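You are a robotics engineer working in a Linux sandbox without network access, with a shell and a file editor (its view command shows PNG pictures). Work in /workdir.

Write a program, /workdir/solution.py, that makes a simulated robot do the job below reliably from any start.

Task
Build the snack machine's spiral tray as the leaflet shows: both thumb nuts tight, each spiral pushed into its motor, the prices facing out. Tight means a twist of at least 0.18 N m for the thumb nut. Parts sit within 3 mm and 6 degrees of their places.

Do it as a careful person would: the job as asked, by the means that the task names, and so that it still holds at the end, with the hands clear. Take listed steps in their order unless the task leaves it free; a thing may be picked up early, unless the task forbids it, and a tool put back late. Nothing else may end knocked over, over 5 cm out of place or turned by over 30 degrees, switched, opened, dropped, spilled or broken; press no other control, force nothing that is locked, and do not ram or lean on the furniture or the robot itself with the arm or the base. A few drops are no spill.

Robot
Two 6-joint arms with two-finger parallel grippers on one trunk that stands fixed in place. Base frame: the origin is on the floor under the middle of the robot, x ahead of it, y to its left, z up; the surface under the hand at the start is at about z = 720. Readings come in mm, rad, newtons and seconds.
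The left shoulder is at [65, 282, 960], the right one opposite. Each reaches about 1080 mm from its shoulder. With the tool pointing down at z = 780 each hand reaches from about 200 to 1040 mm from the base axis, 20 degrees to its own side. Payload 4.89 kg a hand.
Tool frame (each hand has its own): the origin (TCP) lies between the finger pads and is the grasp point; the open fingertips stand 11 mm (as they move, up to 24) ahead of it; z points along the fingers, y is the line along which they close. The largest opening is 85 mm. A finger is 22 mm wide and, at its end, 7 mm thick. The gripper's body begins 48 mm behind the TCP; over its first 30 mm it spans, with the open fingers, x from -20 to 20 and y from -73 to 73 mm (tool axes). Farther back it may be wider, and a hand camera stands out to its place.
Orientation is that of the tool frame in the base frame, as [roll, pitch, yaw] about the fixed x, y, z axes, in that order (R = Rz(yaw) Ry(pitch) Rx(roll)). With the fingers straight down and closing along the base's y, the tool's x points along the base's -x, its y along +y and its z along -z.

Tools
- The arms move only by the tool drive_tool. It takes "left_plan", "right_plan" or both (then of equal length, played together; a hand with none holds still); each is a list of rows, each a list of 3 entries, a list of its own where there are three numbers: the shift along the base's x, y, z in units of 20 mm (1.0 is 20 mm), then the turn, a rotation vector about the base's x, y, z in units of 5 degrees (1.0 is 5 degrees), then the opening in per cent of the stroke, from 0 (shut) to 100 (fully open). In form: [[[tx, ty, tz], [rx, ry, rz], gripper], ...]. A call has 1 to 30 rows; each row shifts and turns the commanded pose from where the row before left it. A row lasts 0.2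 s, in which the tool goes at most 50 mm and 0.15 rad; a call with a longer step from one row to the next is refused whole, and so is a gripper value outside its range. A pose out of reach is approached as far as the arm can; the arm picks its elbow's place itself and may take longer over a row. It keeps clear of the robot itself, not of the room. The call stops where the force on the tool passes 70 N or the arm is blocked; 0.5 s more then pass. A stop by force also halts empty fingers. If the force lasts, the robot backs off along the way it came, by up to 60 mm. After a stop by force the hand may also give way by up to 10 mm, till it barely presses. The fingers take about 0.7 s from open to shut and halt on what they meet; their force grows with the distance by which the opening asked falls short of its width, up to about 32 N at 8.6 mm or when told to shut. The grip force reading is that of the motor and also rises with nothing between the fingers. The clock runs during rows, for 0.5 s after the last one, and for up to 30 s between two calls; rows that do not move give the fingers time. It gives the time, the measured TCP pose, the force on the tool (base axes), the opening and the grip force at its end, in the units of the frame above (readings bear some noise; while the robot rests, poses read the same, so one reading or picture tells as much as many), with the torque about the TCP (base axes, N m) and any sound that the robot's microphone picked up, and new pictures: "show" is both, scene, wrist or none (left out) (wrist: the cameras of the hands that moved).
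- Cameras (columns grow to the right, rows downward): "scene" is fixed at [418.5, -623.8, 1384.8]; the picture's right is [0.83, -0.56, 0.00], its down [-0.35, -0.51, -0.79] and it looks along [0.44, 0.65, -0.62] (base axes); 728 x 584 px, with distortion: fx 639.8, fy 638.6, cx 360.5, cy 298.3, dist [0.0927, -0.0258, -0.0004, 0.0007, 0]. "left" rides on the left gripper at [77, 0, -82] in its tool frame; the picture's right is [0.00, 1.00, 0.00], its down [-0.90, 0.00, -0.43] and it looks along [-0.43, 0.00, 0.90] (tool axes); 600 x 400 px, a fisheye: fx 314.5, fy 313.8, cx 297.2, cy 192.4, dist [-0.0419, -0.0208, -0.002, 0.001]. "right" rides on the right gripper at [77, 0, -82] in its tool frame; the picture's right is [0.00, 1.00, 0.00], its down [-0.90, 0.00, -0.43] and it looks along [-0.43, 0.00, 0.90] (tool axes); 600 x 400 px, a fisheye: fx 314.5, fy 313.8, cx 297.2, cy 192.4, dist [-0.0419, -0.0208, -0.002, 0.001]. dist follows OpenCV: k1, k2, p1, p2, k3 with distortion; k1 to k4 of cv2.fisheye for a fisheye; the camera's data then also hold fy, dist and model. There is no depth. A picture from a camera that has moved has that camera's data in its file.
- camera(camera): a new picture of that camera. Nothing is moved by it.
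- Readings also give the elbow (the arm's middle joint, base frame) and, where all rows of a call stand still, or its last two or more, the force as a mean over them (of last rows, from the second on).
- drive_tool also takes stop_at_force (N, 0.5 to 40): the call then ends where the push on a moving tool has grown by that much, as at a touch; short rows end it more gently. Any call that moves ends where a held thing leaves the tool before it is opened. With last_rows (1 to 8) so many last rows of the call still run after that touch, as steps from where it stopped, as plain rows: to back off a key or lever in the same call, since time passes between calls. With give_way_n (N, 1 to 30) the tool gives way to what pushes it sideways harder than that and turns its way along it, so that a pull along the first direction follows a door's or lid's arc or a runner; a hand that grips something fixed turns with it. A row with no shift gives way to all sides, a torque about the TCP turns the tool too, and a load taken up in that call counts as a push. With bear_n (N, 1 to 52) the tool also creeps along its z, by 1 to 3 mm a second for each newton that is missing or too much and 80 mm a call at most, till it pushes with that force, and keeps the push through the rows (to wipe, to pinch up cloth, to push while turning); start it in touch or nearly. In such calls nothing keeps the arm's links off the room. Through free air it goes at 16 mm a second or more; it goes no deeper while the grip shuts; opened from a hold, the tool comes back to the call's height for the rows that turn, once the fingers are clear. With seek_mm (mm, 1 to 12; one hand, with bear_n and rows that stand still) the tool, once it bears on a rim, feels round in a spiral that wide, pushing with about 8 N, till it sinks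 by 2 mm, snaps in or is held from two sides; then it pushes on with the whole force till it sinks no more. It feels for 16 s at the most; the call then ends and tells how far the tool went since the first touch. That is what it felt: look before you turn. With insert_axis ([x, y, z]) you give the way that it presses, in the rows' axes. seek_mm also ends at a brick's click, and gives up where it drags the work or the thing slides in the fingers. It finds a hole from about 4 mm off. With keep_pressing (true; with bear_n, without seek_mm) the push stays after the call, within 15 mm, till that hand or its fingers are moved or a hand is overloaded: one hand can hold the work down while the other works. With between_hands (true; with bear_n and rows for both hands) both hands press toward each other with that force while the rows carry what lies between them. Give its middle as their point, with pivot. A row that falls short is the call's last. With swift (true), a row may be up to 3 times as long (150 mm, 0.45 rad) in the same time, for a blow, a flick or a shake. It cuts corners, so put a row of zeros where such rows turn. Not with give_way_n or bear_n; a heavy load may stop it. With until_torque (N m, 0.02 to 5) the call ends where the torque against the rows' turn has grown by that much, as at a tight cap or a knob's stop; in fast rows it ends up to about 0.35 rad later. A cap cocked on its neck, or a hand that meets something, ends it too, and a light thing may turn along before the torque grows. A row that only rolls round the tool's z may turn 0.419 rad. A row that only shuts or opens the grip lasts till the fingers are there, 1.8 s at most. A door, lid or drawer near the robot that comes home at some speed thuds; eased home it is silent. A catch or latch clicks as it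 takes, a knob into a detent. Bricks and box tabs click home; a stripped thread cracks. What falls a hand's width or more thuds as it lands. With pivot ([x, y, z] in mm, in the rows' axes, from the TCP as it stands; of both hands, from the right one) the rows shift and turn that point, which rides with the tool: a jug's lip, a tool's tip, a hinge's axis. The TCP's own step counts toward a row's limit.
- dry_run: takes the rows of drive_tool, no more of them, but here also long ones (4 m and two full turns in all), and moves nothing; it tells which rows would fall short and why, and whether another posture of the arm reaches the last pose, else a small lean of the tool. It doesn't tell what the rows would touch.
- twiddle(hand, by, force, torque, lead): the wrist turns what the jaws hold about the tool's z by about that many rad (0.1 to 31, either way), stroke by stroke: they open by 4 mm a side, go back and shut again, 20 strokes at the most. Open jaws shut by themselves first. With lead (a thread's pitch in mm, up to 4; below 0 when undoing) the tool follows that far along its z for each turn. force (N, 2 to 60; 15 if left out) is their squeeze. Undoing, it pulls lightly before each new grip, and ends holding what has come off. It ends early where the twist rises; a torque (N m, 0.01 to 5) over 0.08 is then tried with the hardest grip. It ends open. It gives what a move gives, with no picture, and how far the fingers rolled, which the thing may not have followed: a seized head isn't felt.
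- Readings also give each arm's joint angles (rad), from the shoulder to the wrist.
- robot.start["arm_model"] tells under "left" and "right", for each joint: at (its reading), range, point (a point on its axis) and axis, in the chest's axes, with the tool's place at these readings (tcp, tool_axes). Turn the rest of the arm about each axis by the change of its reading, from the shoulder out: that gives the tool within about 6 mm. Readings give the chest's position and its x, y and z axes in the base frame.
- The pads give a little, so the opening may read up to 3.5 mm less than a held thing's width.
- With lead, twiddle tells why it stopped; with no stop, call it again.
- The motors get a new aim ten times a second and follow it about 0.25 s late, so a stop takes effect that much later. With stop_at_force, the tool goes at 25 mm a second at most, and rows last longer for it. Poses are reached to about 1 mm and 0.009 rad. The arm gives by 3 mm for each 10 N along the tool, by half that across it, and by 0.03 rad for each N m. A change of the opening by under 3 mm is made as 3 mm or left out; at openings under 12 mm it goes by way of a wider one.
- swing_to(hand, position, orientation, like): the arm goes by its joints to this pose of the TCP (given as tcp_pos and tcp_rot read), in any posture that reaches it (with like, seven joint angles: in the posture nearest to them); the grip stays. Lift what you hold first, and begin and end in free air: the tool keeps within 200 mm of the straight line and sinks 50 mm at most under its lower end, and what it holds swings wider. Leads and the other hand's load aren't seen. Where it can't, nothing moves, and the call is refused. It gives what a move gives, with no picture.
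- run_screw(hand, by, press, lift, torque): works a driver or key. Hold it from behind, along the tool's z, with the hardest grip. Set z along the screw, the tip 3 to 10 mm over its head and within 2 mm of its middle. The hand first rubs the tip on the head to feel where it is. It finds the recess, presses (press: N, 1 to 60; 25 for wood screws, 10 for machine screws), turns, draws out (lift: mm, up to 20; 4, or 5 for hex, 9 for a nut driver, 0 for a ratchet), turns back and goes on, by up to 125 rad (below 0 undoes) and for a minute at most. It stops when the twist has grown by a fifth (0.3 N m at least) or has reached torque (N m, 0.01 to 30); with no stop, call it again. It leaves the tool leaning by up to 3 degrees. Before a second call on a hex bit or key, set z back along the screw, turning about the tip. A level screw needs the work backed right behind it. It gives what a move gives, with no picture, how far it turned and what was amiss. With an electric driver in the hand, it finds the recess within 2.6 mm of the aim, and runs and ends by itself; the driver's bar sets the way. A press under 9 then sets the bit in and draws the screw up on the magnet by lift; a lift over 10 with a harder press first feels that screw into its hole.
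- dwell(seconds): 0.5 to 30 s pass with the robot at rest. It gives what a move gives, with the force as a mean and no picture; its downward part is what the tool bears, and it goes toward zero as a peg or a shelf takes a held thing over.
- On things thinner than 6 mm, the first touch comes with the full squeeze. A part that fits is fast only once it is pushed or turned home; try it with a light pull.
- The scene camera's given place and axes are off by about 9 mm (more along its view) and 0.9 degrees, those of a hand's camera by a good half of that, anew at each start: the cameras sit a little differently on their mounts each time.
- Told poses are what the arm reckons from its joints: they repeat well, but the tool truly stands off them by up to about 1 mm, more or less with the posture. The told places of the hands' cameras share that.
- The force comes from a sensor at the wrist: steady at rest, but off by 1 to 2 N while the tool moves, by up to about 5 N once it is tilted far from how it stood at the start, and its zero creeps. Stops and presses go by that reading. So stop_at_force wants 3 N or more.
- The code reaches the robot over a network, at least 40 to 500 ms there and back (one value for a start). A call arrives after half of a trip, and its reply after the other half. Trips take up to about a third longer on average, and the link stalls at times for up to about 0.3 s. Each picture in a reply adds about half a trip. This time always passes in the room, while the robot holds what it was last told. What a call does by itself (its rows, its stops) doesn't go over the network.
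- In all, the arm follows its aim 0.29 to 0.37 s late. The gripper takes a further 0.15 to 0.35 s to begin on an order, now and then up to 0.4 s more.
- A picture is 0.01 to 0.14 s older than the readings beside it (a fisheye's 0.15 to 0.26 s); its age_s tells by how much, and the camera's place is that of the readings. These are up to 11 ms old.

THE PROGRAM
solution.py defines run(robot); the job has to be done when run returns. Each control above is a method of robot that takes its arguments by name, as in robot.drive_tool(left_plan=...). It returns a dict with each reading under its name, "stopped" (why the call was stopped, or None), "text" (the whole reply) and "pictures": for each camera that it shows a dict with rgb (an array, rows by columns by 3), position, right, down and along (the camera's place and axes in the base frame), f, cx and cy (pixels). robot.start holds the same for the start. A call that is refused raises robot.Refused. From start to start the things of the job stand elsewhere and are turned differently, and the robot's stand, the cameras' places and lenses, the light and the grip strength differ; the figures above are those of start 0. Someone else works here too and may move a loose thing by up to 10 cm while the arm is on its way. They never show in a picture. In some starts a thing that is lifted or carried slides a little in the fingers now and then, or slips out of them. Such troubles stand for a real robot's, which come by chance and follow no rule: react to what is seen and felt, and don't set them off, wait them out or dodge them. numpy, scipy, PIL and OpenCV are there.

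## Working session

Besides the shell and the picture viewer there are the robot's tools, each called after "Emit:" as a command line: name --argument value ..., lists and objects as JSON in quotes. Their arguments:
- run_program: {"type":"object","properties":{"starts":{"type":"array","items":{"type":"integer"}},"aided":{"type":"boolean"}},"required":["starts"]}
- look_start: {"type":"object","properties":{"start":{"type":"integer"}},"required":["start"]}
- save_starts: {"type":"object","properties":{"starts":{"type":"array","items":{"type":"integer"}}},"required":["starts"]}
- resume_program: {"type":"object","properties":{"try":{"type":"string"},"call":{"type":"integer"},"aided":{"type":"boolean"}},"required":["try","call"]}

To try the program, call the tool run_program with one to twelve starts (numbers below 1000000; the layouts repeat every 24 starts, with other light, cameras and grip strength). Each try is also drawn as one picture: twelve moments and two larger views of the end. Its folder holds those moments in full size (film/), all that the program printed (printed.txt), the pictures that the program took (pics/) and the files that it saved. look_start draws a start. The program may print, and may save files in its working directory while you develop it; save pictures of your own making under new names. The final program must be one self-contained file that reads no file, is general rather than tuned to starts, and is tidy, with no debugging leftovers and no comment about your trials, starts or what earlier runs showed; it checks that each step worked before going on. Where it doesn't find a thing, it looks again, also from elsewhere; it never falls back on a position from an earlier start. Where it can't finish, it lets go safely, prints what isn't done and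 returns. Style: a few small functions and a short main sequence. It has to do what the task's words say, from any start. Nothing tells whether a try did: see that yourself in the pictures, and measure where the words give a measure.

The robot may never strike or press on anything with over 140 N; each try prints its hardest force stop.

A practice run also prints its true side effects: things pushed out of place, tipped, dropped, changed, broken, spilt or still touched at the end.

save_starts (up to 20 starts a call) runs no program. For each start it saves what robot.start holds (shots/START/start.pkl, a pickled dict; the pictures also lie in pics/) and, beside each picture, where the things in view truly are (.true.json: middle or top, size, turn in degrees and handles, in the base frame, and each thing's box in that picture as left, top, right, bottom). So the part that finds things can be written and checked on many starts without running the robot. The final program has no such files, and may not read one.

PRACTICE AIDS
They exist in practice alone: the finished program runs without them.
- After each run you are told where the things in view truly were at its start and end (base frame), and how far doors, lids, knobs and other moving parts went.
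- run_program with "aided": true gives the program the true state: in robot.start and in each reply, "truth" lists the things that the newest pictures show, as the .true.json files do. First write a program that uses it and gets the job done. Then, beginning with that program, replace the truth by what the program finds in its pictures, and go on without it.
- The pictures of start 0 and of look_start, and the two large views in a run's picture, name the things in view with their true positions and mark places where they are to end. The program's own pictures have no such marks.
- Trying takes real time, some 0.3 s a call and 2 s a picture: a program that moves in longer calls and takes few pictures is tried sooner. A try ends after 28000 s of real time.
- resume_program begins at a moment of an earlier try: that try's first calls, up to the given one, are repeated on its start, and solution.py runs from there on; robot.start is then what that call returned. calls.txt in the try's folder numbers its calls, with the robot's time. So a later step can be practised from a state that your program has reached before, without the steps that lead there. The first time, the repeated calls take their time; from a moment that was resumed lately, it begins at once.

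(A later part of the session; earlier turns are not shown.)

View /tmp/s.png

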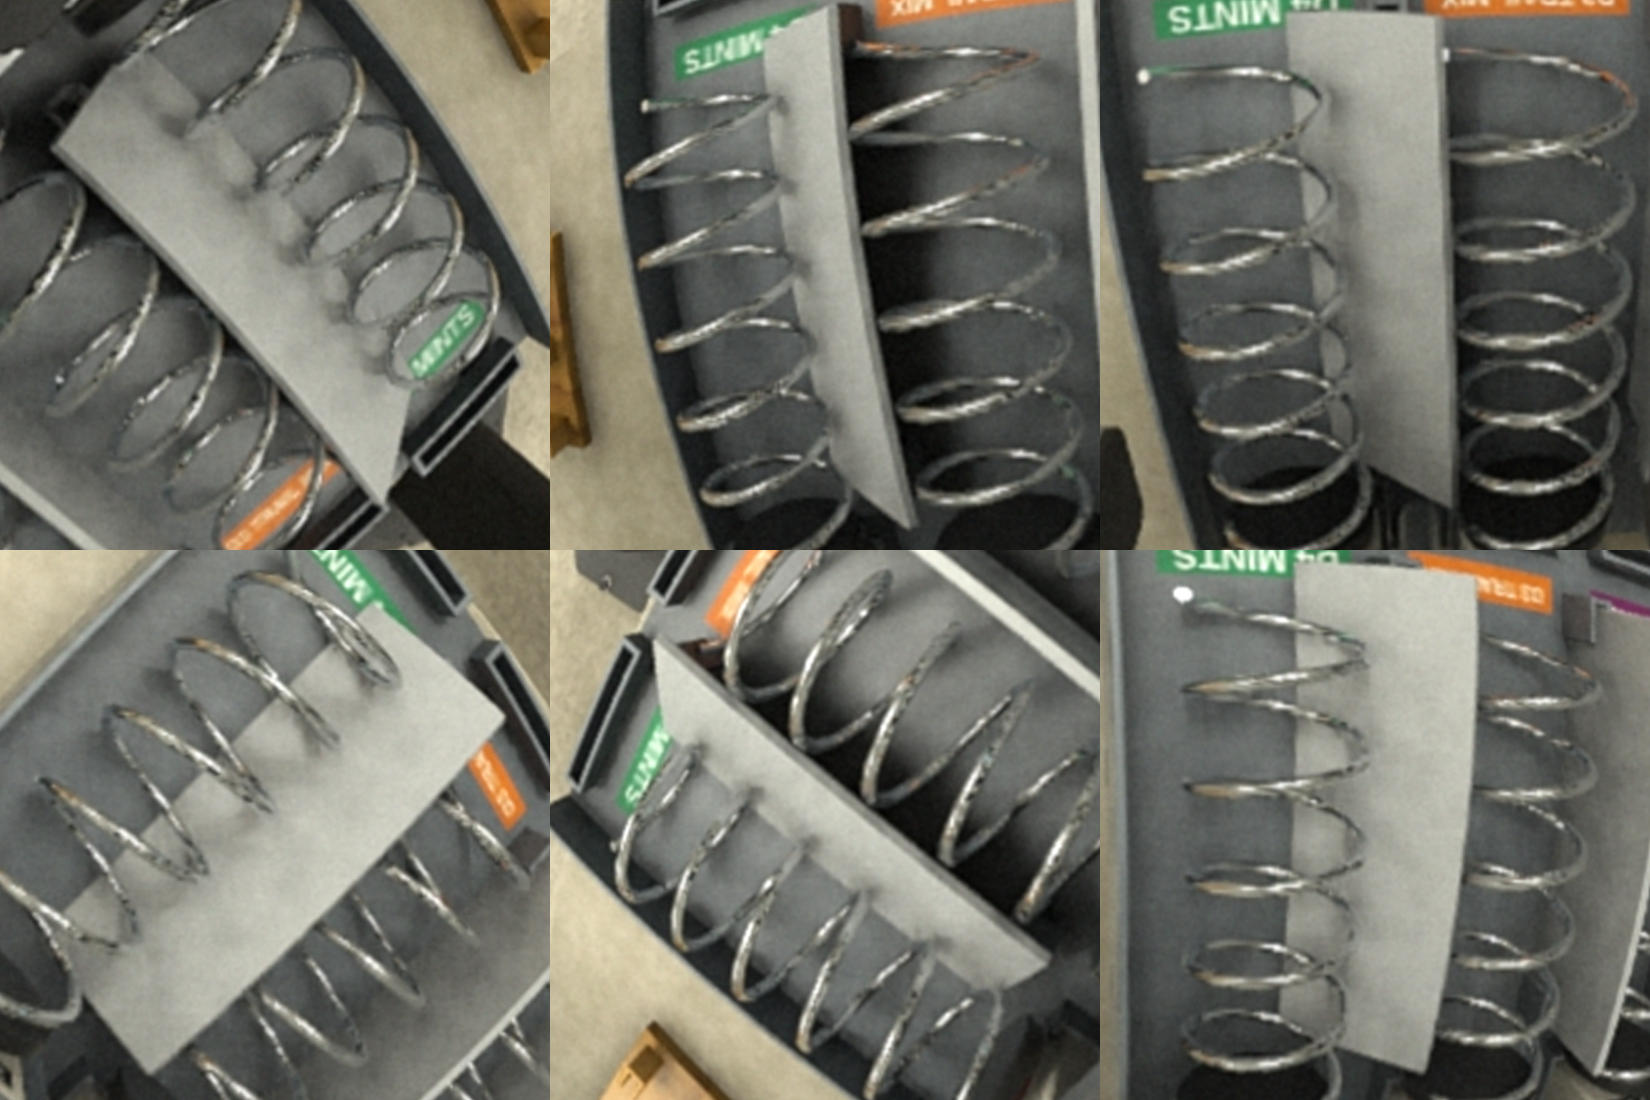

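```bash
cd /workdir && cat dev/stats.py; ls runs | sed 's/_.*//' | uniq -c | tr '\n' ';'; echo; for r in 019 020 021 022 023 024 025 026 027 028 029 030; do python dev/stats.py $r 2>/dev/null | grep -c . ; done | tr '\n' ' '; echo; for r in 017 018 019 020 021 022 023 024 025 026 029 030; do python dev/stats.py $r 2>/dev/null; done | grep -o "T\[[a-z]*:\(SLIP\|of the fingers\)" | sort | uniq -c; cat dev/x_drop.py
```

```text
import sys, glob, re
# per start: troubles and seeks by part
for f in sorted(glob.glob('runs/%s_start*/log.txt' % sys.argv[1]), key=lambda f: int(f.split('start')[1].split('/')[0])):
    part, out, t, w = '', [], 0, ''
    for l in open(f):
        m = re.match(r' *(\d+) c\d+ p(\d+) (.*)', l)
        if m: t, p, x = int(m[1]), m[2], m[3]
        if '=== install' in l: part = l.split('install ')[1].split(' [')[0].replace(' tag', '')[:6]
        elif m and x.startswith('plan'): w = ''.join(re.findall(r' (w\d+)', x))
        elif m and x.startswith('seek'): out.append('seek:%s%s@%s' % (part, w, p))
        elif m and x.startswith('shove'): out.append('SHOVE:%s@%s' % (part, p))
        elif m and 'INJECTED' in x: out.append('INJ:%s' % part); skip = True
        elif m and 'crack' in x: out.append('CRACK')
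        elif l.startswith('Trouble') and '(the held thing' not in l: out.append('T[%s:%s@%s]' % (part, 'SLIP' if 'held thing left' in l else ' '.join(l[9:-2].split()[-3:]), p))
        elif l.startswith(('Not ', 'The tray is', 'Traceback')): out.append(l[:17].strip())
    print(f.split('/')[1], t, *out)
      1 003;      1 004;      1 005;      1 006;     12 007;      1 008;      1 009;      1 010;      1 011;      1 012;      1 013;      1 014;      1 015;      1 016;      1 017;      1 018;      1 019;      6 020;      6 021;      8 022;      1 023;      1 024;     12 025;     10 026;      1 027;      1 028;     10 029;     12 030;
0 0 0 0 0 0 0 0 1 1 10 12 
      1 T[bar:of the fingers
      3 T[divide:SLIP
      1 T[green:SLIP
      3 T[motor:SLIP
      1 T[nut:SLIP
      7 T[spiral:SLIP

# ---- dev: opens the jaws during a carry, to practise recovery
import random as _random
_rng = _random.Random(0)
_armed = dict(moves=None, arm=None)
RATE = 0.1
_pick0, _drive0, _run1 = pick, Arm.drive, run
def run(robot):
    _rng.seed(int(abs(robot.start['right_tcp_pos'][0]) * 1000) + int(robot.start['pictures']['left']['rgb'].sum()))
    _run1(robot)
def pick(bench, thing, hop):
    held = _pick0(bench, thing, hop)
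    _armed.update(moves=None if _rng.random() > RATE else int(_rng.random() < 0.45), arm=hop.arm, width=hop.width)
    return held
def _drive(arm, steps, **options):
    if _armed['moves'] is None or arm is not _armed['arm'] or arm.opening or len(steps) < 4 or norm(steps[0][:3]) < 10 or options: return _drive0(arm, steps, **options)
    if _armed['moves'] > 0: _armed['moves'] = -1; return _drive0(arm, steps, **options)
    n = len(steps) - 1 if _armed['moves'] == 0 else int(_rng.uniform(0.1, 1) * (len(steps) - 1))
    _armed['moves'] = None
    rows = [[list(s[:3] / 20), list(np.degrees(s[3:]) / 5), 0 if i < n else min(100, (_armed['width'] + 6) / OPEN * 100)] for i, s in enumerate(steps[:n + 3])]
    for part in (rows[:-30], rows[-30:]):
        if part: arm.read(arm.robot.drive_tool(**{arm.side + '_plan': part}))
    _log('INJECTED DROP at', arm.tool[:3, 3])
    return 'the held thing left the tool'
Arm.drive = _drive
```

```bash
cd /workdir && cat dev/p1_shapes.py
```

```text
"""Builds the snack machine's spiral tray with two arms and their hand cameras.

Lengths are in mm and poses are 4 x 4 matrices in the base frame. The tray's own frame has
its origin under the tray's middle, x toward the motors and y toward the blue lane. A part's
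frame lies in its middle and has the tray's axes once the part is fitted.
"""
from copy import copy
from dataclasses import dataclass, replace
from functools import cache
from itertools import chain, islice, pairwise, product

import cv2
import numpy as np
from numpy.linalg import inv, norm
from scipy.ndimage import binary_dilation, gaussian_filter
from scipy.optimize import least_squares
from scipy.spatial.transform import Rotation

# ---------------------------------------------------------------- geometry

TABLE = 720.0
PITCH = 24.3    # of a spiral's wire
X, Y, Z = AXES = np.eye(3)


def pose(at=(0, 0, 0), yaw=0.0, pitch=0.0, roll=0.0):
    """A pose from a place and three angles in degrees."""
    matrix = np.eye(4)
    matrix[:3, :3] = Rotation.from_euler('xyz', [roll, pitch, yaw], degrees=True).as_matrix()
    matrix[:3, 3] = at
    return matrix


def apply(frame, points):
    return np.asarray(points) @ frame[:3, :3].T + frame[:3, 3]


def nudged(frame, step, axes=AXES):
    """The frame shifted by step[:3] and turned about its origin by step[3:] (rad)."""
    out = frame.copy()
    out[:3, 3] += axes @ step[:3]
    out[:3, :3] = Rotation.from_rotvec(axes @ step[3:]).as_matrix() @ frame[:3, :3]
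    return out


def offset(start, end):
    """The step for which nudged(start, step) is end."""
    turn = Rotation.from_matrix(end[:3, :3] @ start[:3, :3].T).as_rotvec()
    return np.r_[end[:3, 3] - start[:3, 3], turn]


def apart(start, end):
    """How far two poses are apart, with two degrees counted as about a millimetre."""
    return norm(offset(start, end) * [1, 1, 1, 30, 30, 30])


def raised(frame, height):
    return pose((0, 0, height)) @ frame


def turned(frame, degrees):
    return nudged(frame, np.r_[0, 0, 0, 0, 0, np.radians(degrees)])


def unit(vectors):
    return vectors / (norm(vectors, axis=-1, keepdims=True) + 1e-9)


def box(x, y, z):
    """An axis-aligned box from its three ranges, as its low and high corner."""
    return np.sort(np.array([x, y, z], float)).T


def block(size, at=(0, 0, 0)):
    return np.array(at, float) + np.outer([-0.5, 0.5], size)


def corners(boxes):
    return np.asarray(boxes)[:, list(product((0, 1), repeat=3)), range(3)].reshape(-1, 3)


def skin(boxes, spacing=4.0):
    """Points spread over the faces of the boxes."""
    found = []
    for low, high in boxes:
        lines = [np.linspace(a, b, int((b - a) / spacing) + 2) for a, b in zip(low, high)]
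        grid = np.stack(np.meshgrid(*lines), -1).reshape(-1, 3)
        found.append(grid[((grid == low) | (grid == high)).any(1)])
    return np.vstack(found)


def gaps(points, boxes):
    """How far each of the points is from the boxes."""
    outside = np.maximum(boxes[:, :1] - points, points - boxes[:, 1:]).clip(0)
    return np.sqrt((outside ** 2).sum(-1).min(0))


def distance(points, boxes):
    return gaps(points, boxes).min(initial=np.inf)


def shaded(eye, points, boxes):
    """Which of the points the boxes hide from the eye."""
    rays = points - eye + 1e-6
    cuts = (boxes[:, :, None] - eye) / rays
    enter, leave = cuts.min(1).max(-1), cuts.max(1).min(-1)
    return ((enter < leave) & (leave > 0) & (enter < 1 - 2 / norm(rays, axis=1))).any(0)


# ---------------------------------------------------------------- what the things look like

def edge(points, tangents, face, side=None, sign=0, shift=0.0, fillet=0.0):
    """Edge samples: place, direction, the normals of the two faces that meet there, whether the
    face on the left is the lighter (1) or darker (-1) side, a sideways shift and the rounding."""
    vectors = [points, unit(tangents), face, face if side is None else side]
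    columns = [np.broadcast_to(v, points.shape) for v in vectors]
    return np.column_stack(columns + [np.full(len(points), v) for v in (sign, shift, fillet)])


def line(start, end, face, side=None, spacing=4.0, **details):
    start, end = np.array(start, float), np.array(end, float)
    count = max(3, int(norm(end - start) / spacing) - 1)
    share = np.arange(1, count + 1)[:, None] / (count + 1)
    return edge(start + share * (end - start), end - start, face, side, **details)


def oblong(middle, along, across, sign=0):
    """The outline of a rectangle with these sides that faces along x across."""
    ring = [middle + (a * along + b * across) / 2 for a, b in ((-1, -1), (1, -1), (1, 1), (-1, 1))]
    face = unit(np.cross(along, across))
    return np.vstack([line(ring[i - 1], ring[i], face, sign=sign) for i in range(4)])


def circle(middle, face, radius, sign=0, rim=False, count=16):
    """A circle on a face; a rim also shows from the side."""
    angle = np.linspace(0, 2 * np.pi, count, endpoint=False)[:, None]
    out = np.cos(angle) * Y + np.sin(angle) * np.cross(face, Y)
    return edge(middle + radius * out, np.cross(face, out), face, out if rim else None, sign)


def cuboid(size, fillet, spacing=4.0):
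    half = np.diag(size / 2 - 0.29 * fillet)
    return np.vstack([line(a * half[i - 1] + b * half[i - 2] - half[i],
                           a * half[i - 1] + b * half[i - 2] + half[i],
                           a * AXES[i - 1], b * AXES[i - 2], spacing, fillet=fillet)
                      for i, a, b in product(range(3), (-1, 1), (-1, 1))])


def moved(edges, frame):
    vectors = edges[:, 3:12].reshape(-1, 3) @ frame[:3, :3].T
    return np.hstack([apply(frame, edges[:, :3]), vectors.reshape(-1, 9), edges[:, 12:]])


def coil():
    """Both borders of the outer half of the spiral's wire."""
    x = np.arange(-70, 64, 1.3)
    angle = 2 * np.pi * x / PITCH
    out = -np.column_stack([0 * x, np.cos(angle), np.sin(angle)])
    points = 23 * out + np.outer(x - 0.5, X)
    return np.vstack([edge(points, np.gradient(points, axis=0), out, shift=s) for s in (-1.3, 1.3)])


def patch(middle, along, across, count=4):
    """Colour samples over a rectangle: place and normal."""
    share = np.linspace(-0.5, 0.5, count)
    face = unit(np.cross(along, across))
    return np.array([np.r_[middle + a * along + b * across, face] for a, b in product(share, share)])


def sides(size, faces):
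    """Colour samples over those faces of a cuboid that are given by their normals."""
    return np.vstack([patch(face * size / 2, 0.7 * np.roll(face, 1) * size,
                            0.7 * np.roll(abs(face), 2) * size) for face in faces])


def dots(samples):
    """Colour samples from edge samples."""
    return np.hstack([samples[:, :3], samples[:, 9:12]])


UPRIGHT, ON_BACK, ON_SIDE = pose(), pose(pitch=90), pose(roll=90)
FLIPS = UPRIGHT, pose(yaw=180), pose(roll=180), pose(pitch=180)
SLIPS = -14, -7, 7, 14


@dataclass(eq=False)
class Kind:
    name: str
    size: np.ndarray
    edges: np.ndarray
    paint: list               # (colour, samples) pairs
    rests: tuple = (UPRIGHT,)  # the ways it can lie
    looks: tuple = FLIPS      # poses that are easily mistaken for each other
    slips: tuple = ()         # shifts that hardly change its looks
    twins: tuple = (UPRIGHT,)  # turns in which it fits just as well
    boxes: np.ndarray = None  # the room it takes, if not its size
    opaque: np.ndarray = None  # the room that hides what is behind it, if not all that it takes
    sketch: tuple = None      # level and edges to search by, if not those of its top
    yaws: tuple = (0, 180)    # the turns to search
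    rack: float = 0.0         # height of its foot in its rack
    holder: float = 0.0       # how high a rack or slot hides it when upright
    bites: tuple = ()         # how far the fingers may reach down it, best first
    depth: float = 0.0        # how far it sinks into its seat

    def __post_init__(self):
        self.boxes = np.array([block(self.size)] if self.boxes is None else self.boxes)
        self.opaque = self.boxes if self.opaque is None else np.array(self.opaque)
        self.skin = skin(self.boxes, 3 if len(self.boxes) < 4 else 4 if self.size[1] < 400 else 14)

    def half_height(self, frame):
        return 25 if self is SPIRAL else abs(frame[2, :3]) @ self.size / 2


LANES = {'blue': 112.5, 'purple': 37.5, 'orange': -37.5, 'green': -112.5}
CLIPS, STUDS = (75, 0, -75), (75, -75)
FLOOR = 6.0


def tray_kind():
    edges, paint = [], [('slate', patch(np.array([-10, 0, FLOOR]), 100 * X, 270 * Y, 8))]
    boxes = [box((-116, 115), (-156, 156), (0, FLOOR))]

    def socket(x, y, top, length, width):
        middle = np.array([x, y, top])
        edges.append(oblong(middle, (length + 5.1) * X, (width + 5.1) * Y, 1))
        edges.append(oblong(middle, length * X, width * Y, -1))
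        boxes.append(block((length + 5.1, width + 5.1, top), (x, y, top / 2)))

    for colour, y in LANES.items():
        socket(95, y, 19, 29.2, 47.2)
        socket(-108, y, 16, 6.2, 53.2)
        label = np.array([-84.7, y, FLOOR])
        edges.append(oblong(label, 12 * X, 56 * Y))
        paint.append((colour, patch(label, 8 * X, 52 * Y)))
    for y, (closed, opened) in product(CLIPS, ((63.1, 48.6), (-87.1, -72.6))):
        boxes.append(box((closed, opened), (y - 5.1, y + 5.1), (0, 23)))
        low, high = sorted((closed, opened))
        for side, sign in ((-5.1, 1), (-2.6, -1), (2.6, 1), (5.1, -1)):
            edges.append(line((low, y + side, 23), (high, y + side, 23), Z, sign=sign))
        for x, half, sign in ((closed, 5.1, 1), (closed - 2.5 * np.sign(closed), 2.6, -1)):
            edges.append(line((x, y - half, 23), (x, y + half, 23), Z, spacing=1.2, sign=-sign * np.sign(x)))
    for y in (-154.5, 154.5):
        boxes.append(block((231, 3, 28), (-0.5, y, 14)))
        edges.append(line((-112, y - 1.5 * np.sign(y), 27.5), (112, y - 1.5 * np.sign(y), 27.5), Z, spacing=8))
    for y in STUDS:
        boxes += [block((14, 14, 62), (95, y, 31)), block((6, 6, 86), (95, y, 43))]
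    edges = np.vstack(edges)
    return Kind('tray', np.array([231, 312, 0]), edges[abs(edges[:, 0]) < 112], paint, looks=(UPRIGHT,),
                boxes=boxes, sketch=(FLOOR, edges), yaws=(0, 360))


def leaflet_kind():
    up, foot = np.array([0.47, 0, 0.883]), 4.5 * Z
    plan = foot + 46 * up - 103.5 * Y
    edges = [oblong(foot + 148 * up, 296 * up, 420 * Y)[::3], oblong(plan, 70 * up, 93 * Y, -1)]
    paint = [('pale', patch(foot + 50 * up - 10 * Y, 70 * up, 60 * Y)), ('print', patch(plan, 55 * up, 75 * Y))]
    boxes = [box((x, x + 10), (-210, 210), (0, 24 + x * up[2] / up[0])) for x in range(0, 140, 10)]
    return Kind('leaflet', np.array([250, 420, 0]), np.vstack(edges), paint, boxes=boxes,
                looks=(UPRIGHT,), slips=[pose(y * Y) for y in range(-60, 61, 10)],
                sketch=(4.5, line(foot - 210 * Y, foot + 210 * Y, Z, spacing=8)), yaws=(-30, 30))


def motor_kind():
    size, socket = np.array([28, 46, 56]), np.array([-14, 0, -2.8])
    edges = [cuboid(size, 2.2), circle(socket, -X, 11, -1), circle(socket, -X, 5.4, count=8),
             oblong(np.array([-14, 0, 19.1]), 8.5 * Z, 33 * Y, -1)]
    edges += [circle(np.array([14, y, z]), X, 4.3, -1, count=8) for y in (-14.5, 14.5) for z in (-3.2, 20.2)]
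    paint = [('pale', sides(size, [Y, -Y, Z, -Z])), ('red', dots(circle(socket, -X, 8.2))),
             ('pale', dots(circle(socket + 28 * X, X, 7)))]
    return Kind('motor', size, np.vstack(edges), paint, (UPRIGHT, ON_BACK, ON_SIDE), bites=(26, 16), depth=13)


def bar_kind():
    size = np.array([30, 270, 12])
    holes = [circle(y * Y + 5.5 * face, face, 3.7) for y in STUDS for face in (Z, -Z)]
    return Kind('bar', size, np.vstack([cuboid(size, 1.0, 7)] + holes), [('steel', sides(size, [Z, -Z]))],
                (UPRIGHT, ON_BACK), (UPRIGHT,), [pose(y * Y) for y in SLIPS], FLIPS, bites=(9.5,), depth=24)


def nut_kind():
    edges = [circle(7.5 * Z, Z, 13.8, rim=True, count=32), circle(7.5 * Z, Z, 3.2, count=10),
             circle(-2.5 * Z, -Z, 13.8, rim=True, count=32)]
    paint = [dots(circle(z * Z, np.sign(z) * Z, r)) for z, r in ((7.5, 6), (7.5, 11), (-2.5, 11))]
    return Kind('nut', np.array([28, 28, 15]), np.vstack(edges), [('black', np.vstack(paint))],
                looks=FLIPS[::2], twins=[pose(yaw=a) for a in range(0, 360, 45)], yaws=(0, 1),
                bites=(11,), depth=6)


def spiral_kind():
    hub = [circle(76 * X, X, 24, rim=True, count=40), circle(70 * X, -X, 24, rim=True, count=40)]
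    paint = np.vstack([dots(circle(x * X, X, 24, rim=True, count=24)) for x in (72, 74)]
                      + [dots(circle(76 * X, X, 15, count=8)), dots(circle(70 * X, -X, 12, count=8))])
    wires = np.vstack([line((x, -20, 0), (x, 20, 0), Z, spacing=8) for x in range(-70, 66, 4)])
    looks = [pose(76 * X, yaw) @ pose(-76 * X, roll=roll) for yaw in (0, -8, 8) for roll in range(0, 360, 90)]
    kind = Kind('spiral', np.array([152, 50, 50]), np.vstack([coil()] + hub), [('dark', paint)], looks=looks,
                slips=[pose(x * X, roll=360 * x / PITCH) for x in SLIPS],
                boxes=[block((152, 50, 22)), block((152, 38, 38)), block((152, 22, 50))],
                opaque=[block((6, 42, 42), 73 * X)], sketch=(0, wires), yaws=(0, 360), rack=6, bites=(31, 28))
    kind.skin = np.vstack([circle(x * X, X, 25 if x < 77 else 4.5, count=40)[:, :3] for x in range(-76, 93, 4)])
    return kind


def divider_kind():
    size = np.array([144, 4, 52])
    return Kind('divider', size, cuboid(size, 0.5, 6), [('steel', sides(size, [Y, -Y, Z, -Z]))],
                (UPRIGHT, ON_SIDE), (UPRIGHT,), [pose(x * X) for x in SLIPS], FLIPS,
                rack=8, holder=27, bites=(14, 10), depth=17)


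def tag_kind(colour):
    size, label = np.array([5, 52, 32]), np.array([-2.5, 0, 5.4])
    edges = [cuboid(size, 1.0), oblong(label, 18 * Z, 45 * Y, 1)]
    paint = [(colour, sides(size, [Y, -Y, Z, -Z])), ('label', patch(label, 12 * Z, 40 * Y)),
             (colour, patch(label + 5 * X, 40 * Y, 12 * Z))]
    return Kind(colour + ' tag', size, np.vstack(edges), paint, (UPRIGHT, ON_BACK),
                rack=8, holder=19, bites=(16, 11), depth=10)


TRAY, LEAFLET, MOTOR, BAR = tray_kind(), leaflet_kind(), motor_kind(), bar_kind()
NUT, SPIRAL, DIVIDER = nut_kind(), spiral_kind(), divider_kind()
TAGS = {colour: tag_kind(colour) for colour in LANES}


@dataclass(eq=False)
class Thing:
    kind: Kind
    pose: np.ndarray

    def points(self):
        return apply(self.pose, self.kind.skin)


def fingertip(gap):
    """How far the fingertips stand ahead of the TCP."""
    return np.sqrt(57 ** 2 - (gap / 2 - 6.3) ** 2) - 33


def hand_boxes(gap):
    """The gripper with its camera, in the tool frame. The two pads come first."""
    tip, half = fingertip(gap), gap / 2
    finger = [(11, (half, half + 7), (tip - 37, tip)), (11, (half + 7, half + 13), (tip - 45, tip - 7)),
              (14, (half, half + 33), (tip - 65, tip - 42)), (19, (10, 75), (-100, tip - 65))]
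    return np.array([box((-x, x), side * np.array(y), z) for x, y, z in finger for side in (1, -1)] + [
        box((-20, 20), (-30, 30), (-100, -48)), box((-56, 40), (-40, 40), (-200, -86)),
        box((40, 100), (-20, 20), (-120, -80))])


@cache
def hand_kind(gap):
    return Kind('hand', np.array([150, 400, 220]), None, [], boxes=hand_boxes(gap))
```

```bash
cd /workdir && awk '/install spiral/{f=1} f' runs/030_start113/log.txt | cut -c1-170 | grep -v "^    " | grep -v " tray tra\| sight \| settle \| jaws" | head -120; cat runs/030_start113/printed.txt | tail -5
```

```text
1096 c344 p86 === install spiral [  0.7 112.5  31. ]
1108 c348 p88 examine (spiral[759.5 525.7 750.3] y-99.0 up1.00 r0, 0.55) moved [-0.  -0.1 -0.6  0.  -1.4 -0.1]
1108 c348 p88 plan hop 1.9 left w50 goal[  0.7 112.5  31. ] y0 tilt 15 at [57.   0.1 17. ] 
1112 c350 p89 spiral above 0.57 [ 0.4  0.4  0.  -0.   0.  -0.2]
1121 c355 p89 feel [  0.  -0. -37.] left 0.5 F [-1.1 -1.6 -0.6] M [ 20. -17.   6.] gap 59.0 
1144 c368 p91 feel [ -0.  -0. -16.] left 6.0 F [-1.2 -1.3  0. ] M [ 17. -23.   7.] gap 49.7 
1152 c370 p91 feel [33.   0.4 -0. ] left 8.5 F [-2.2 -1.4 -1.2] M [ 17. -26.   3.] gap 49.7 
1162 c376 p93 examine (spiral[762.3 292.7 750.3] y0.6 up1.00 r-1, 0.60) moved [-0.   0.  -0.4 -0.8 -0.2 -0.1]
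1162 c376 p93 === install spiral [ 0.7 37.5 31. ]
1172 c380 p95 examine (spiral[839.3 513.  750.6] y-99.2 up0.99 r6, 0.55) moved [ 0.2  0.  -0.6  0.6  1.9 -0.4]
1172 c380 p95 plan hop 3.2 left w50 goal[ 0.7 37.5 31. ] y0 tilt 8 at [61.4 -0.6 17.8] 
1179 c382 p96 spiral above 0.59 [-0.6  0.4  0.  -0.   0.   0.2]
1190 c388 p96 feel [  5.1  -0.8 -37. ] left -0.6 F [-1.9 -1.  -0.4] M [ 14. -27.   3.] gap 59.0 
1211 c400 p98 feel [ -0.   -0.  -16.1] left 5.0 F [-2.4 -0.9  0.7] M [ 14. -30.   0.] gap 49.3 
1219 c402 p98 feel [33.   0.5 -0. ] left 9.1 F [-3.4 -0.3 -0.7] M [  8. -31.  -2.] gap 49.3 
1235 c408 p100 examine (spiral[763.6 218.1 751.1] y0.6 up1.00 r-4, 0.60) moved [ 0.1  0.3  0.3 -4.3  0.4  0. ]
1235 c408 p100 === install spiral [  0.7 -37.5  31. ]
1244 c412 p102 examine (spiral[917.9 500.6 750.4] y-98.9 up1.00 r1, 0.61) moved [ 0.5 -0.2 -0.4 -0.5 -6.7 -0.3]
1244 c412 p102 plan hop 1.9 left w50 goal[  0.7 -37.5  31. ] y0 tilt 15 at [56.9  0.3 17. ] 
1252 c414 p103 spiral above 0.55 [ 0.9  0.1  0.  -0.   0.  -0.6]
1262 c420 p103 feel [ -0.   0. -37.] left -0.4 F [-1.9 -1.2 -0.4] M [ 15. -26.  10.] gap 59.0 
1279 c429 p105 feel [ -0.   -0.  -16.6] left 6.0 F [-1.3 -1.1  0.3] M [ 14. -28.   5.] gap 49.7 
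1287 c431 p105 feel [33.   0.4 -0. ] left 9.5 F [-2.8 -1.4 -0.3] M [ 15. -41.   1.] gap 49.7 
1296 c437 p107 examine (spiral[763.9 141.6 750.1] y1.3 up1.00 r0, 0.64) moved [-0.3 -0.9 -0.7 -0.7  0.   0.6]
1296 c437 p107 === install spiral [   0.7 -112.5   31. ]
1307 c441 p109 examine (spiral[681.  538.3 750.5] y-99.1 up1.00 r5, 0.55) moved [  0.6  -0.4  -0.4  -1.3 -11.7  -0.7]
1307 c441 p109 plan hop 2.9 left w50 goal[   0.7 -112.5   31. ] y0 tilt 17 at [57.  -0.9 16.9] 
1313 c443 p110 spiral above 0.60 [-0.1  0.4  0.   0.  -0.  -0. ]
1319 c446 p110 feel [  5.   -0.8 -36.4] left 0.4 F [-1.6 -1.8 -0.5] M [ 23. -24.   9.] gap 58.7 
1344 c459 p112 feel [ -0.   -0.  -15.6] left 6.2 F [-1.7 -1.6  0.3] M [ 18. -33.   5.] gap 49.3 
1352 c461 p112 feel [33.   0.4 -0. ] left 9.0 F [-2.  -1.5 -1.2] M [ 17. -31.   1.] gap 49.3 
1362 c467 p114 examine (spiral[765.4  67.8 750.6] y0.7 up0.99 r-7, 0.62) moved [ 0.3 -0.  -0.2 -6.8  0.6 -0. ]
1362 c467 p114 plan hop 3.6 left w50 goal[   0.7 -112.5   31. ] y0 tilt 15 at [55.9 -2.3 19.8] 
1366 c469 p115 spiral above 0.59 [ 0.3  0.   0.   0.  -0.  -0.2]
1376 c475 p115 feel [ -0.    0.  -36.3] left 0.3 F [-1.6 -1.3  0.2] M [ 16. -24.   5.] gap 59.0 
1395 c486 p117 feel [ -0.   -0.  -15.8] left 4.7 F [-1.6 -0.9  0.8] M [  9. -30.  -1.] gap 49.3 
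1403 c488 p117 feel [33.   0.2  0. ] left 7.8 F [-3.  -1.  -1.4] M [ 14. -35.  -1.] gap 49.3 
1413 c494 p119 examine (spiral[765.7  68.  750.8] y0.8 up0.99 r-7, 0.65) moved [ 0.5  0.2 -0.1 -7.4  0.1  0.2]
1413 c494 p119 plan hop 3.6 left w50 goal[   0.7 -112.5   31. ] y0 tilt 15 at [56.1 -2.5 19.8] 
1418 c496 p120 spiral above 0.60 [-0.1  0.   0.  -0.  -0.  -0.2]
1427 c501 p120 feel [  0.   -0.  -36.9] left 0.1 F [-1.6 -1.1  0. ] M [ 13. -24.   3.] gap 59.0 
1450 c513 p122 feel [ -0.   -0.  -16.1] left 6.3 F [-1.5 -1.5  0.3] M [ 17. -29.   1.] gap 48.2 
1457 c515 p122 feel [33.   0.4 -0. ] left 11.1 F [-2.3 -1.7 -0.2] M [ 17. -22.  -2.] gap 48.2 
1467 c521 p124 examine (spiral[765.1  66.7 750.3] y0.6 up1.00 r2, 0.66) moved [-0.1 -1.1 -0.6  2.3  0.1 -0.1]
1467 c521 p124 === install divider [-12.  75.  32.]
1478 c525 p126 examine (divider[ 692.5 -127.8  753.2] y100.0 up1.00, 0.75) moved [-0.5 -0.1 -0.   0.  -0.  -0. ]
1478 c525 p126 plan hop 2.5 left w4 goal[-12.  75.  32.] y180 tilt 0 at [ 0.  -0.  39.8] 
1483 c527 p127 divider above 0.59 [ 0.1 -0.1 -0.   0.  -0.  -0.1]
1493 c533 p127 feel [  0.    0.  -20.5] left -0.4 F [-1.8 -1.1  0.2] M [ 15. -25.  -2.] gap 13.3 
1515 c545 p129 feel [ -0.   -0.  -32.7] left 5.5 F [-2.  -1.   1.6] M [ 12. -34.   0.] gap 4.0 
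1531 c551 p131 examine (divider[750.4 255.1 751.1] y-179.5 up1.00, 0.78) moved [-0.1  0.1 -0.5 -0.  -0.  -0.1]
1531 c551 p131 === install divider [-12.   0.  32.]
1542 c555 p133 examine (divider[ 657.9 -133.7  753.3] y100.0 up1.00, 0.71) moved [-0.6  0.6 -0.2 -0.  -0.   0. ]
1542 c555 p133 plan hop 2.3 left w4 goal[-12.   0.  32.] y180 tilt 0 at [-0.   0.  39.8] 
1546 c557 p134 divider above 0.59 [ 0.1 -0.1 -0.   0.  -0.  -0.1]
1553 c561 p134 feel [ -0.   -0.  -20.4] left -0.0 F [-2.1 -1.   0.4] M [ 12. -29.   1.] gap 13.3 
1575 c573 p136 feel [ -0.   -0.  -33.2] left 5.5 F [-1.8 -2.   1. ] M [ 18. -25.  -1.] gap 4.0 
1588 c579 p138 examine (divider[751.  180.4 751.4] y-179.1 up1.00, 0.79) moved [-0.1  0.2 -0.4 -0.  -0.   0.2]
1588 c579 p138 === install divider [-12. -75.  32.]
1598 c583 p140 examine (divider[ 623.7 -139.7  753. ] y100.0 up1.00, 0.67) moved [-0.6  0.4  0.4  0.  -0.  -0. ]
1598 c583 p140 plan hop 2.4 left w4 goal[-12. -75.  32.] y180 tilt 0 at [ 0.1 -0.  35.8] 
1603 c585 p141 divider above 0.57 [-0.   0.4  0.  -0.  -0.   0. ]
1610 c589 p141 feel [  0.    0.  -19.7] left 0.6 F [-1.8 -1.5  0.1] M [ 21. -25.  -1.] gap 12.2 
1632 c601 p143 feel [ -0.   -0.  -33.9] left 4.9 F [-1.1 -2.   1.6] M [ 14. -21.  -3.] gap 4.0 
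1641 c607 p145 examine (divider[751.8 105.6 751.2] y-179.3 up1.00, 0.77) moved [-0.2  0.5 -0.4 -0.  -0.  -0. ]
1641 c607 p145 === install blue tag [-108.   112.5   22. ]
1657 c612 p147 examine (blue tag[904.8 -41.3 743.1] y7.4 up1.00, 0.70) moved [-0.1  0.3  0.1 -0.   0.  -0.3]
1657 c612 p147 plan hop 2.1 right w52 goal[-108.   112.5   22. ] y0 tilt 15 at [-3.  -0.  22.6] 
1660 c614 p148 blue tag above 0.59 [ 0.4  0.1  0.  -0.   0.   0.3]
1664 c616 p148 feel [ -0.    0.  -22.1] left 0.1 F [-1.6  1.7 -0.3] M [-21. -24.  -8.] gap 61.2 
1681 c625 p150 feel [ -0.   -0.  -25.7] left 4.9 F [-0.5  1.9  1.6] M [-26. -23.  -9.] gap 51.8 
1698 c632 p152 examine (blue tag[654.6 291.4 741.8] y1.1 up1.00, 0.60) moved [ 0.1  0.1 -0.5 -0.  -0.   0.4]
1698 c632 p152 === install purple tag [-108.    37.5   22. ]
1711 c637 p154 examine (purple tag[ 956.7 -124.7  743.1] y7.9 up1.00, 0.70) moved [ 0.3  0.7 -0.4  0.   0.  -0.2]
1711 c637 p154 plan hop 1.5 right w52 goal[-108.    37.5   22. ] y0 tilt 15 at [-3.   0.  22.6] 
1714 c639 p155 purple tag above 0.76 [ 0.1 -0.5 -0.   0.  -0.  -0.3]
1724 c645 p155 feel [ -0.    0.  -22.5] left -0.5 F [-2.1  2.2  0.5] M [-28. -27.  -9.] gap 60.8 
1741 c654 p157 feel [ -0.  -0. -26.] left 4.7 F [-0.7  1.9  1.6] M [-23. -27.  -5.] gap 51.8 
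1760 c661 p159 examine (purple tag[655.3 216.3 741.4] y0.4 up1.00, 0.60) moved [-0.2 -0.2 -0.5 -0.  -0.  -0.3]
1760 c661 p159 === install orange tag [-108.   -37.5   22. ]
1772 c665 p161 examine (orange tag[ 916.8 -130.7  743.3] y7.9 up1.00, 0.70) moved [-0.   0.1 -0.2  0.  -0.   0.2]
1772 c665 p161 plan hop 1.5 right w52 goal[-108.   -37.5   22. ] y0 tilt 15 at [-3.   0.  22.6] 
1774 c667 p162 orange tag above 0.67 [ 0.9  0.3  0.  -0.   0.   0.1]
1779 c669 p162 feel [ -0.    0.  -21.9] left 0.4 F [-1.8  1.7  0.2] M [-21. -24.  -5.] gap 60.8 
1802 c682 p164 feel [ -0.   -0.  -26.1] left 4.9 F [-0.9  1.9  1.2] M [-19. -26.  -4.] gap 51.8 
1815 c688 p166 examine (orange tag[656.  141.9 741.2] y-0.1 up1.00, 0.55) moved [-0.3  0.4 -0.7  0.  -0.  -0.8]
1815 c688 p166 === install green tag [-108.  -112.5   22. ]
1825 c692 p168 examine (green tag[945.3 -35.4 742.7] y7.4 up1.00, 0.72) moved [ 1.1  0.6 -0.5 -0.   0.  -0.2]
1825 c692 p168 plan hop 2.8 right w52 goal[-108.  -112.5   22. ] y0 tilt 15 at [-3.  -0.  22.6] 
1828 c694 p169 green tag above 0.78 [ 0.  -0.3  0.  -0.   0.   0.3]
1838 c700 p169 feel [ -0.    0.  -22.2] left -0.0 F [-1.9  1.8  0.5] M [-21. -24.  -6.] gap 60.8 
1858 c712 p171 feel [ -0.   -0.  -26.2] left 4.3 F [-1.   1.8  0.9] M [-19. -25.  -7.] gap 51.8 
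1872 c718 p173 examine (green tag[656.4  66.7 741.9] y0.4 up1.00, 0.57) moved [-0.2 -0.   0.1  0.   0.  -0.2]
1901 c727 p177 spiral above 0.63 [-0.4  0.   0.4  1.2  0.3 -0.1]
1901 c727 p177 spiral above 0.39 [ 0.9  0.5 -0.4 60.1  0.6  0.5]
1901 c727 p177 spiral above 0.59 [-0.   0.1  0.6  2.  -0.2 -0.3]
1901 c727 p177 spiral above 0.59 [-0.4  0.1  0.9 -0.   0.  -0.2]
1901 c727 p177 divider above 0.81 [ 0.   0.4 -0.4  0.6 -0.  -0.4]
1901 c727 p177 divider above 0.78 [ 0.1  0.3 -0.7  0.3  0.1  0.2]
1901 c727 p177 divider above 0.75 [ 0.1  0.5 -0.7  0.7 -0.  -0. ]
1901 c727 p177 blue tag above 0.56 [ 0.1  0.8 -0.5  1.9  0.1  0.7]
1901 c727 p177 purple tag above 0.63 [-0.1 -0.1 -0.2  0.7  0.6 -0.4]
1901 c727 p177 orange tag above 0.50 [-0.2  0.4 -0.3  0.4  0.8 -0.6]
1901 c727 p177 green tag above 0.57 [-0.2 -0.  -0.3 -0.1 -0.5 -0.4]
The tray is built.
The tray is built.
```

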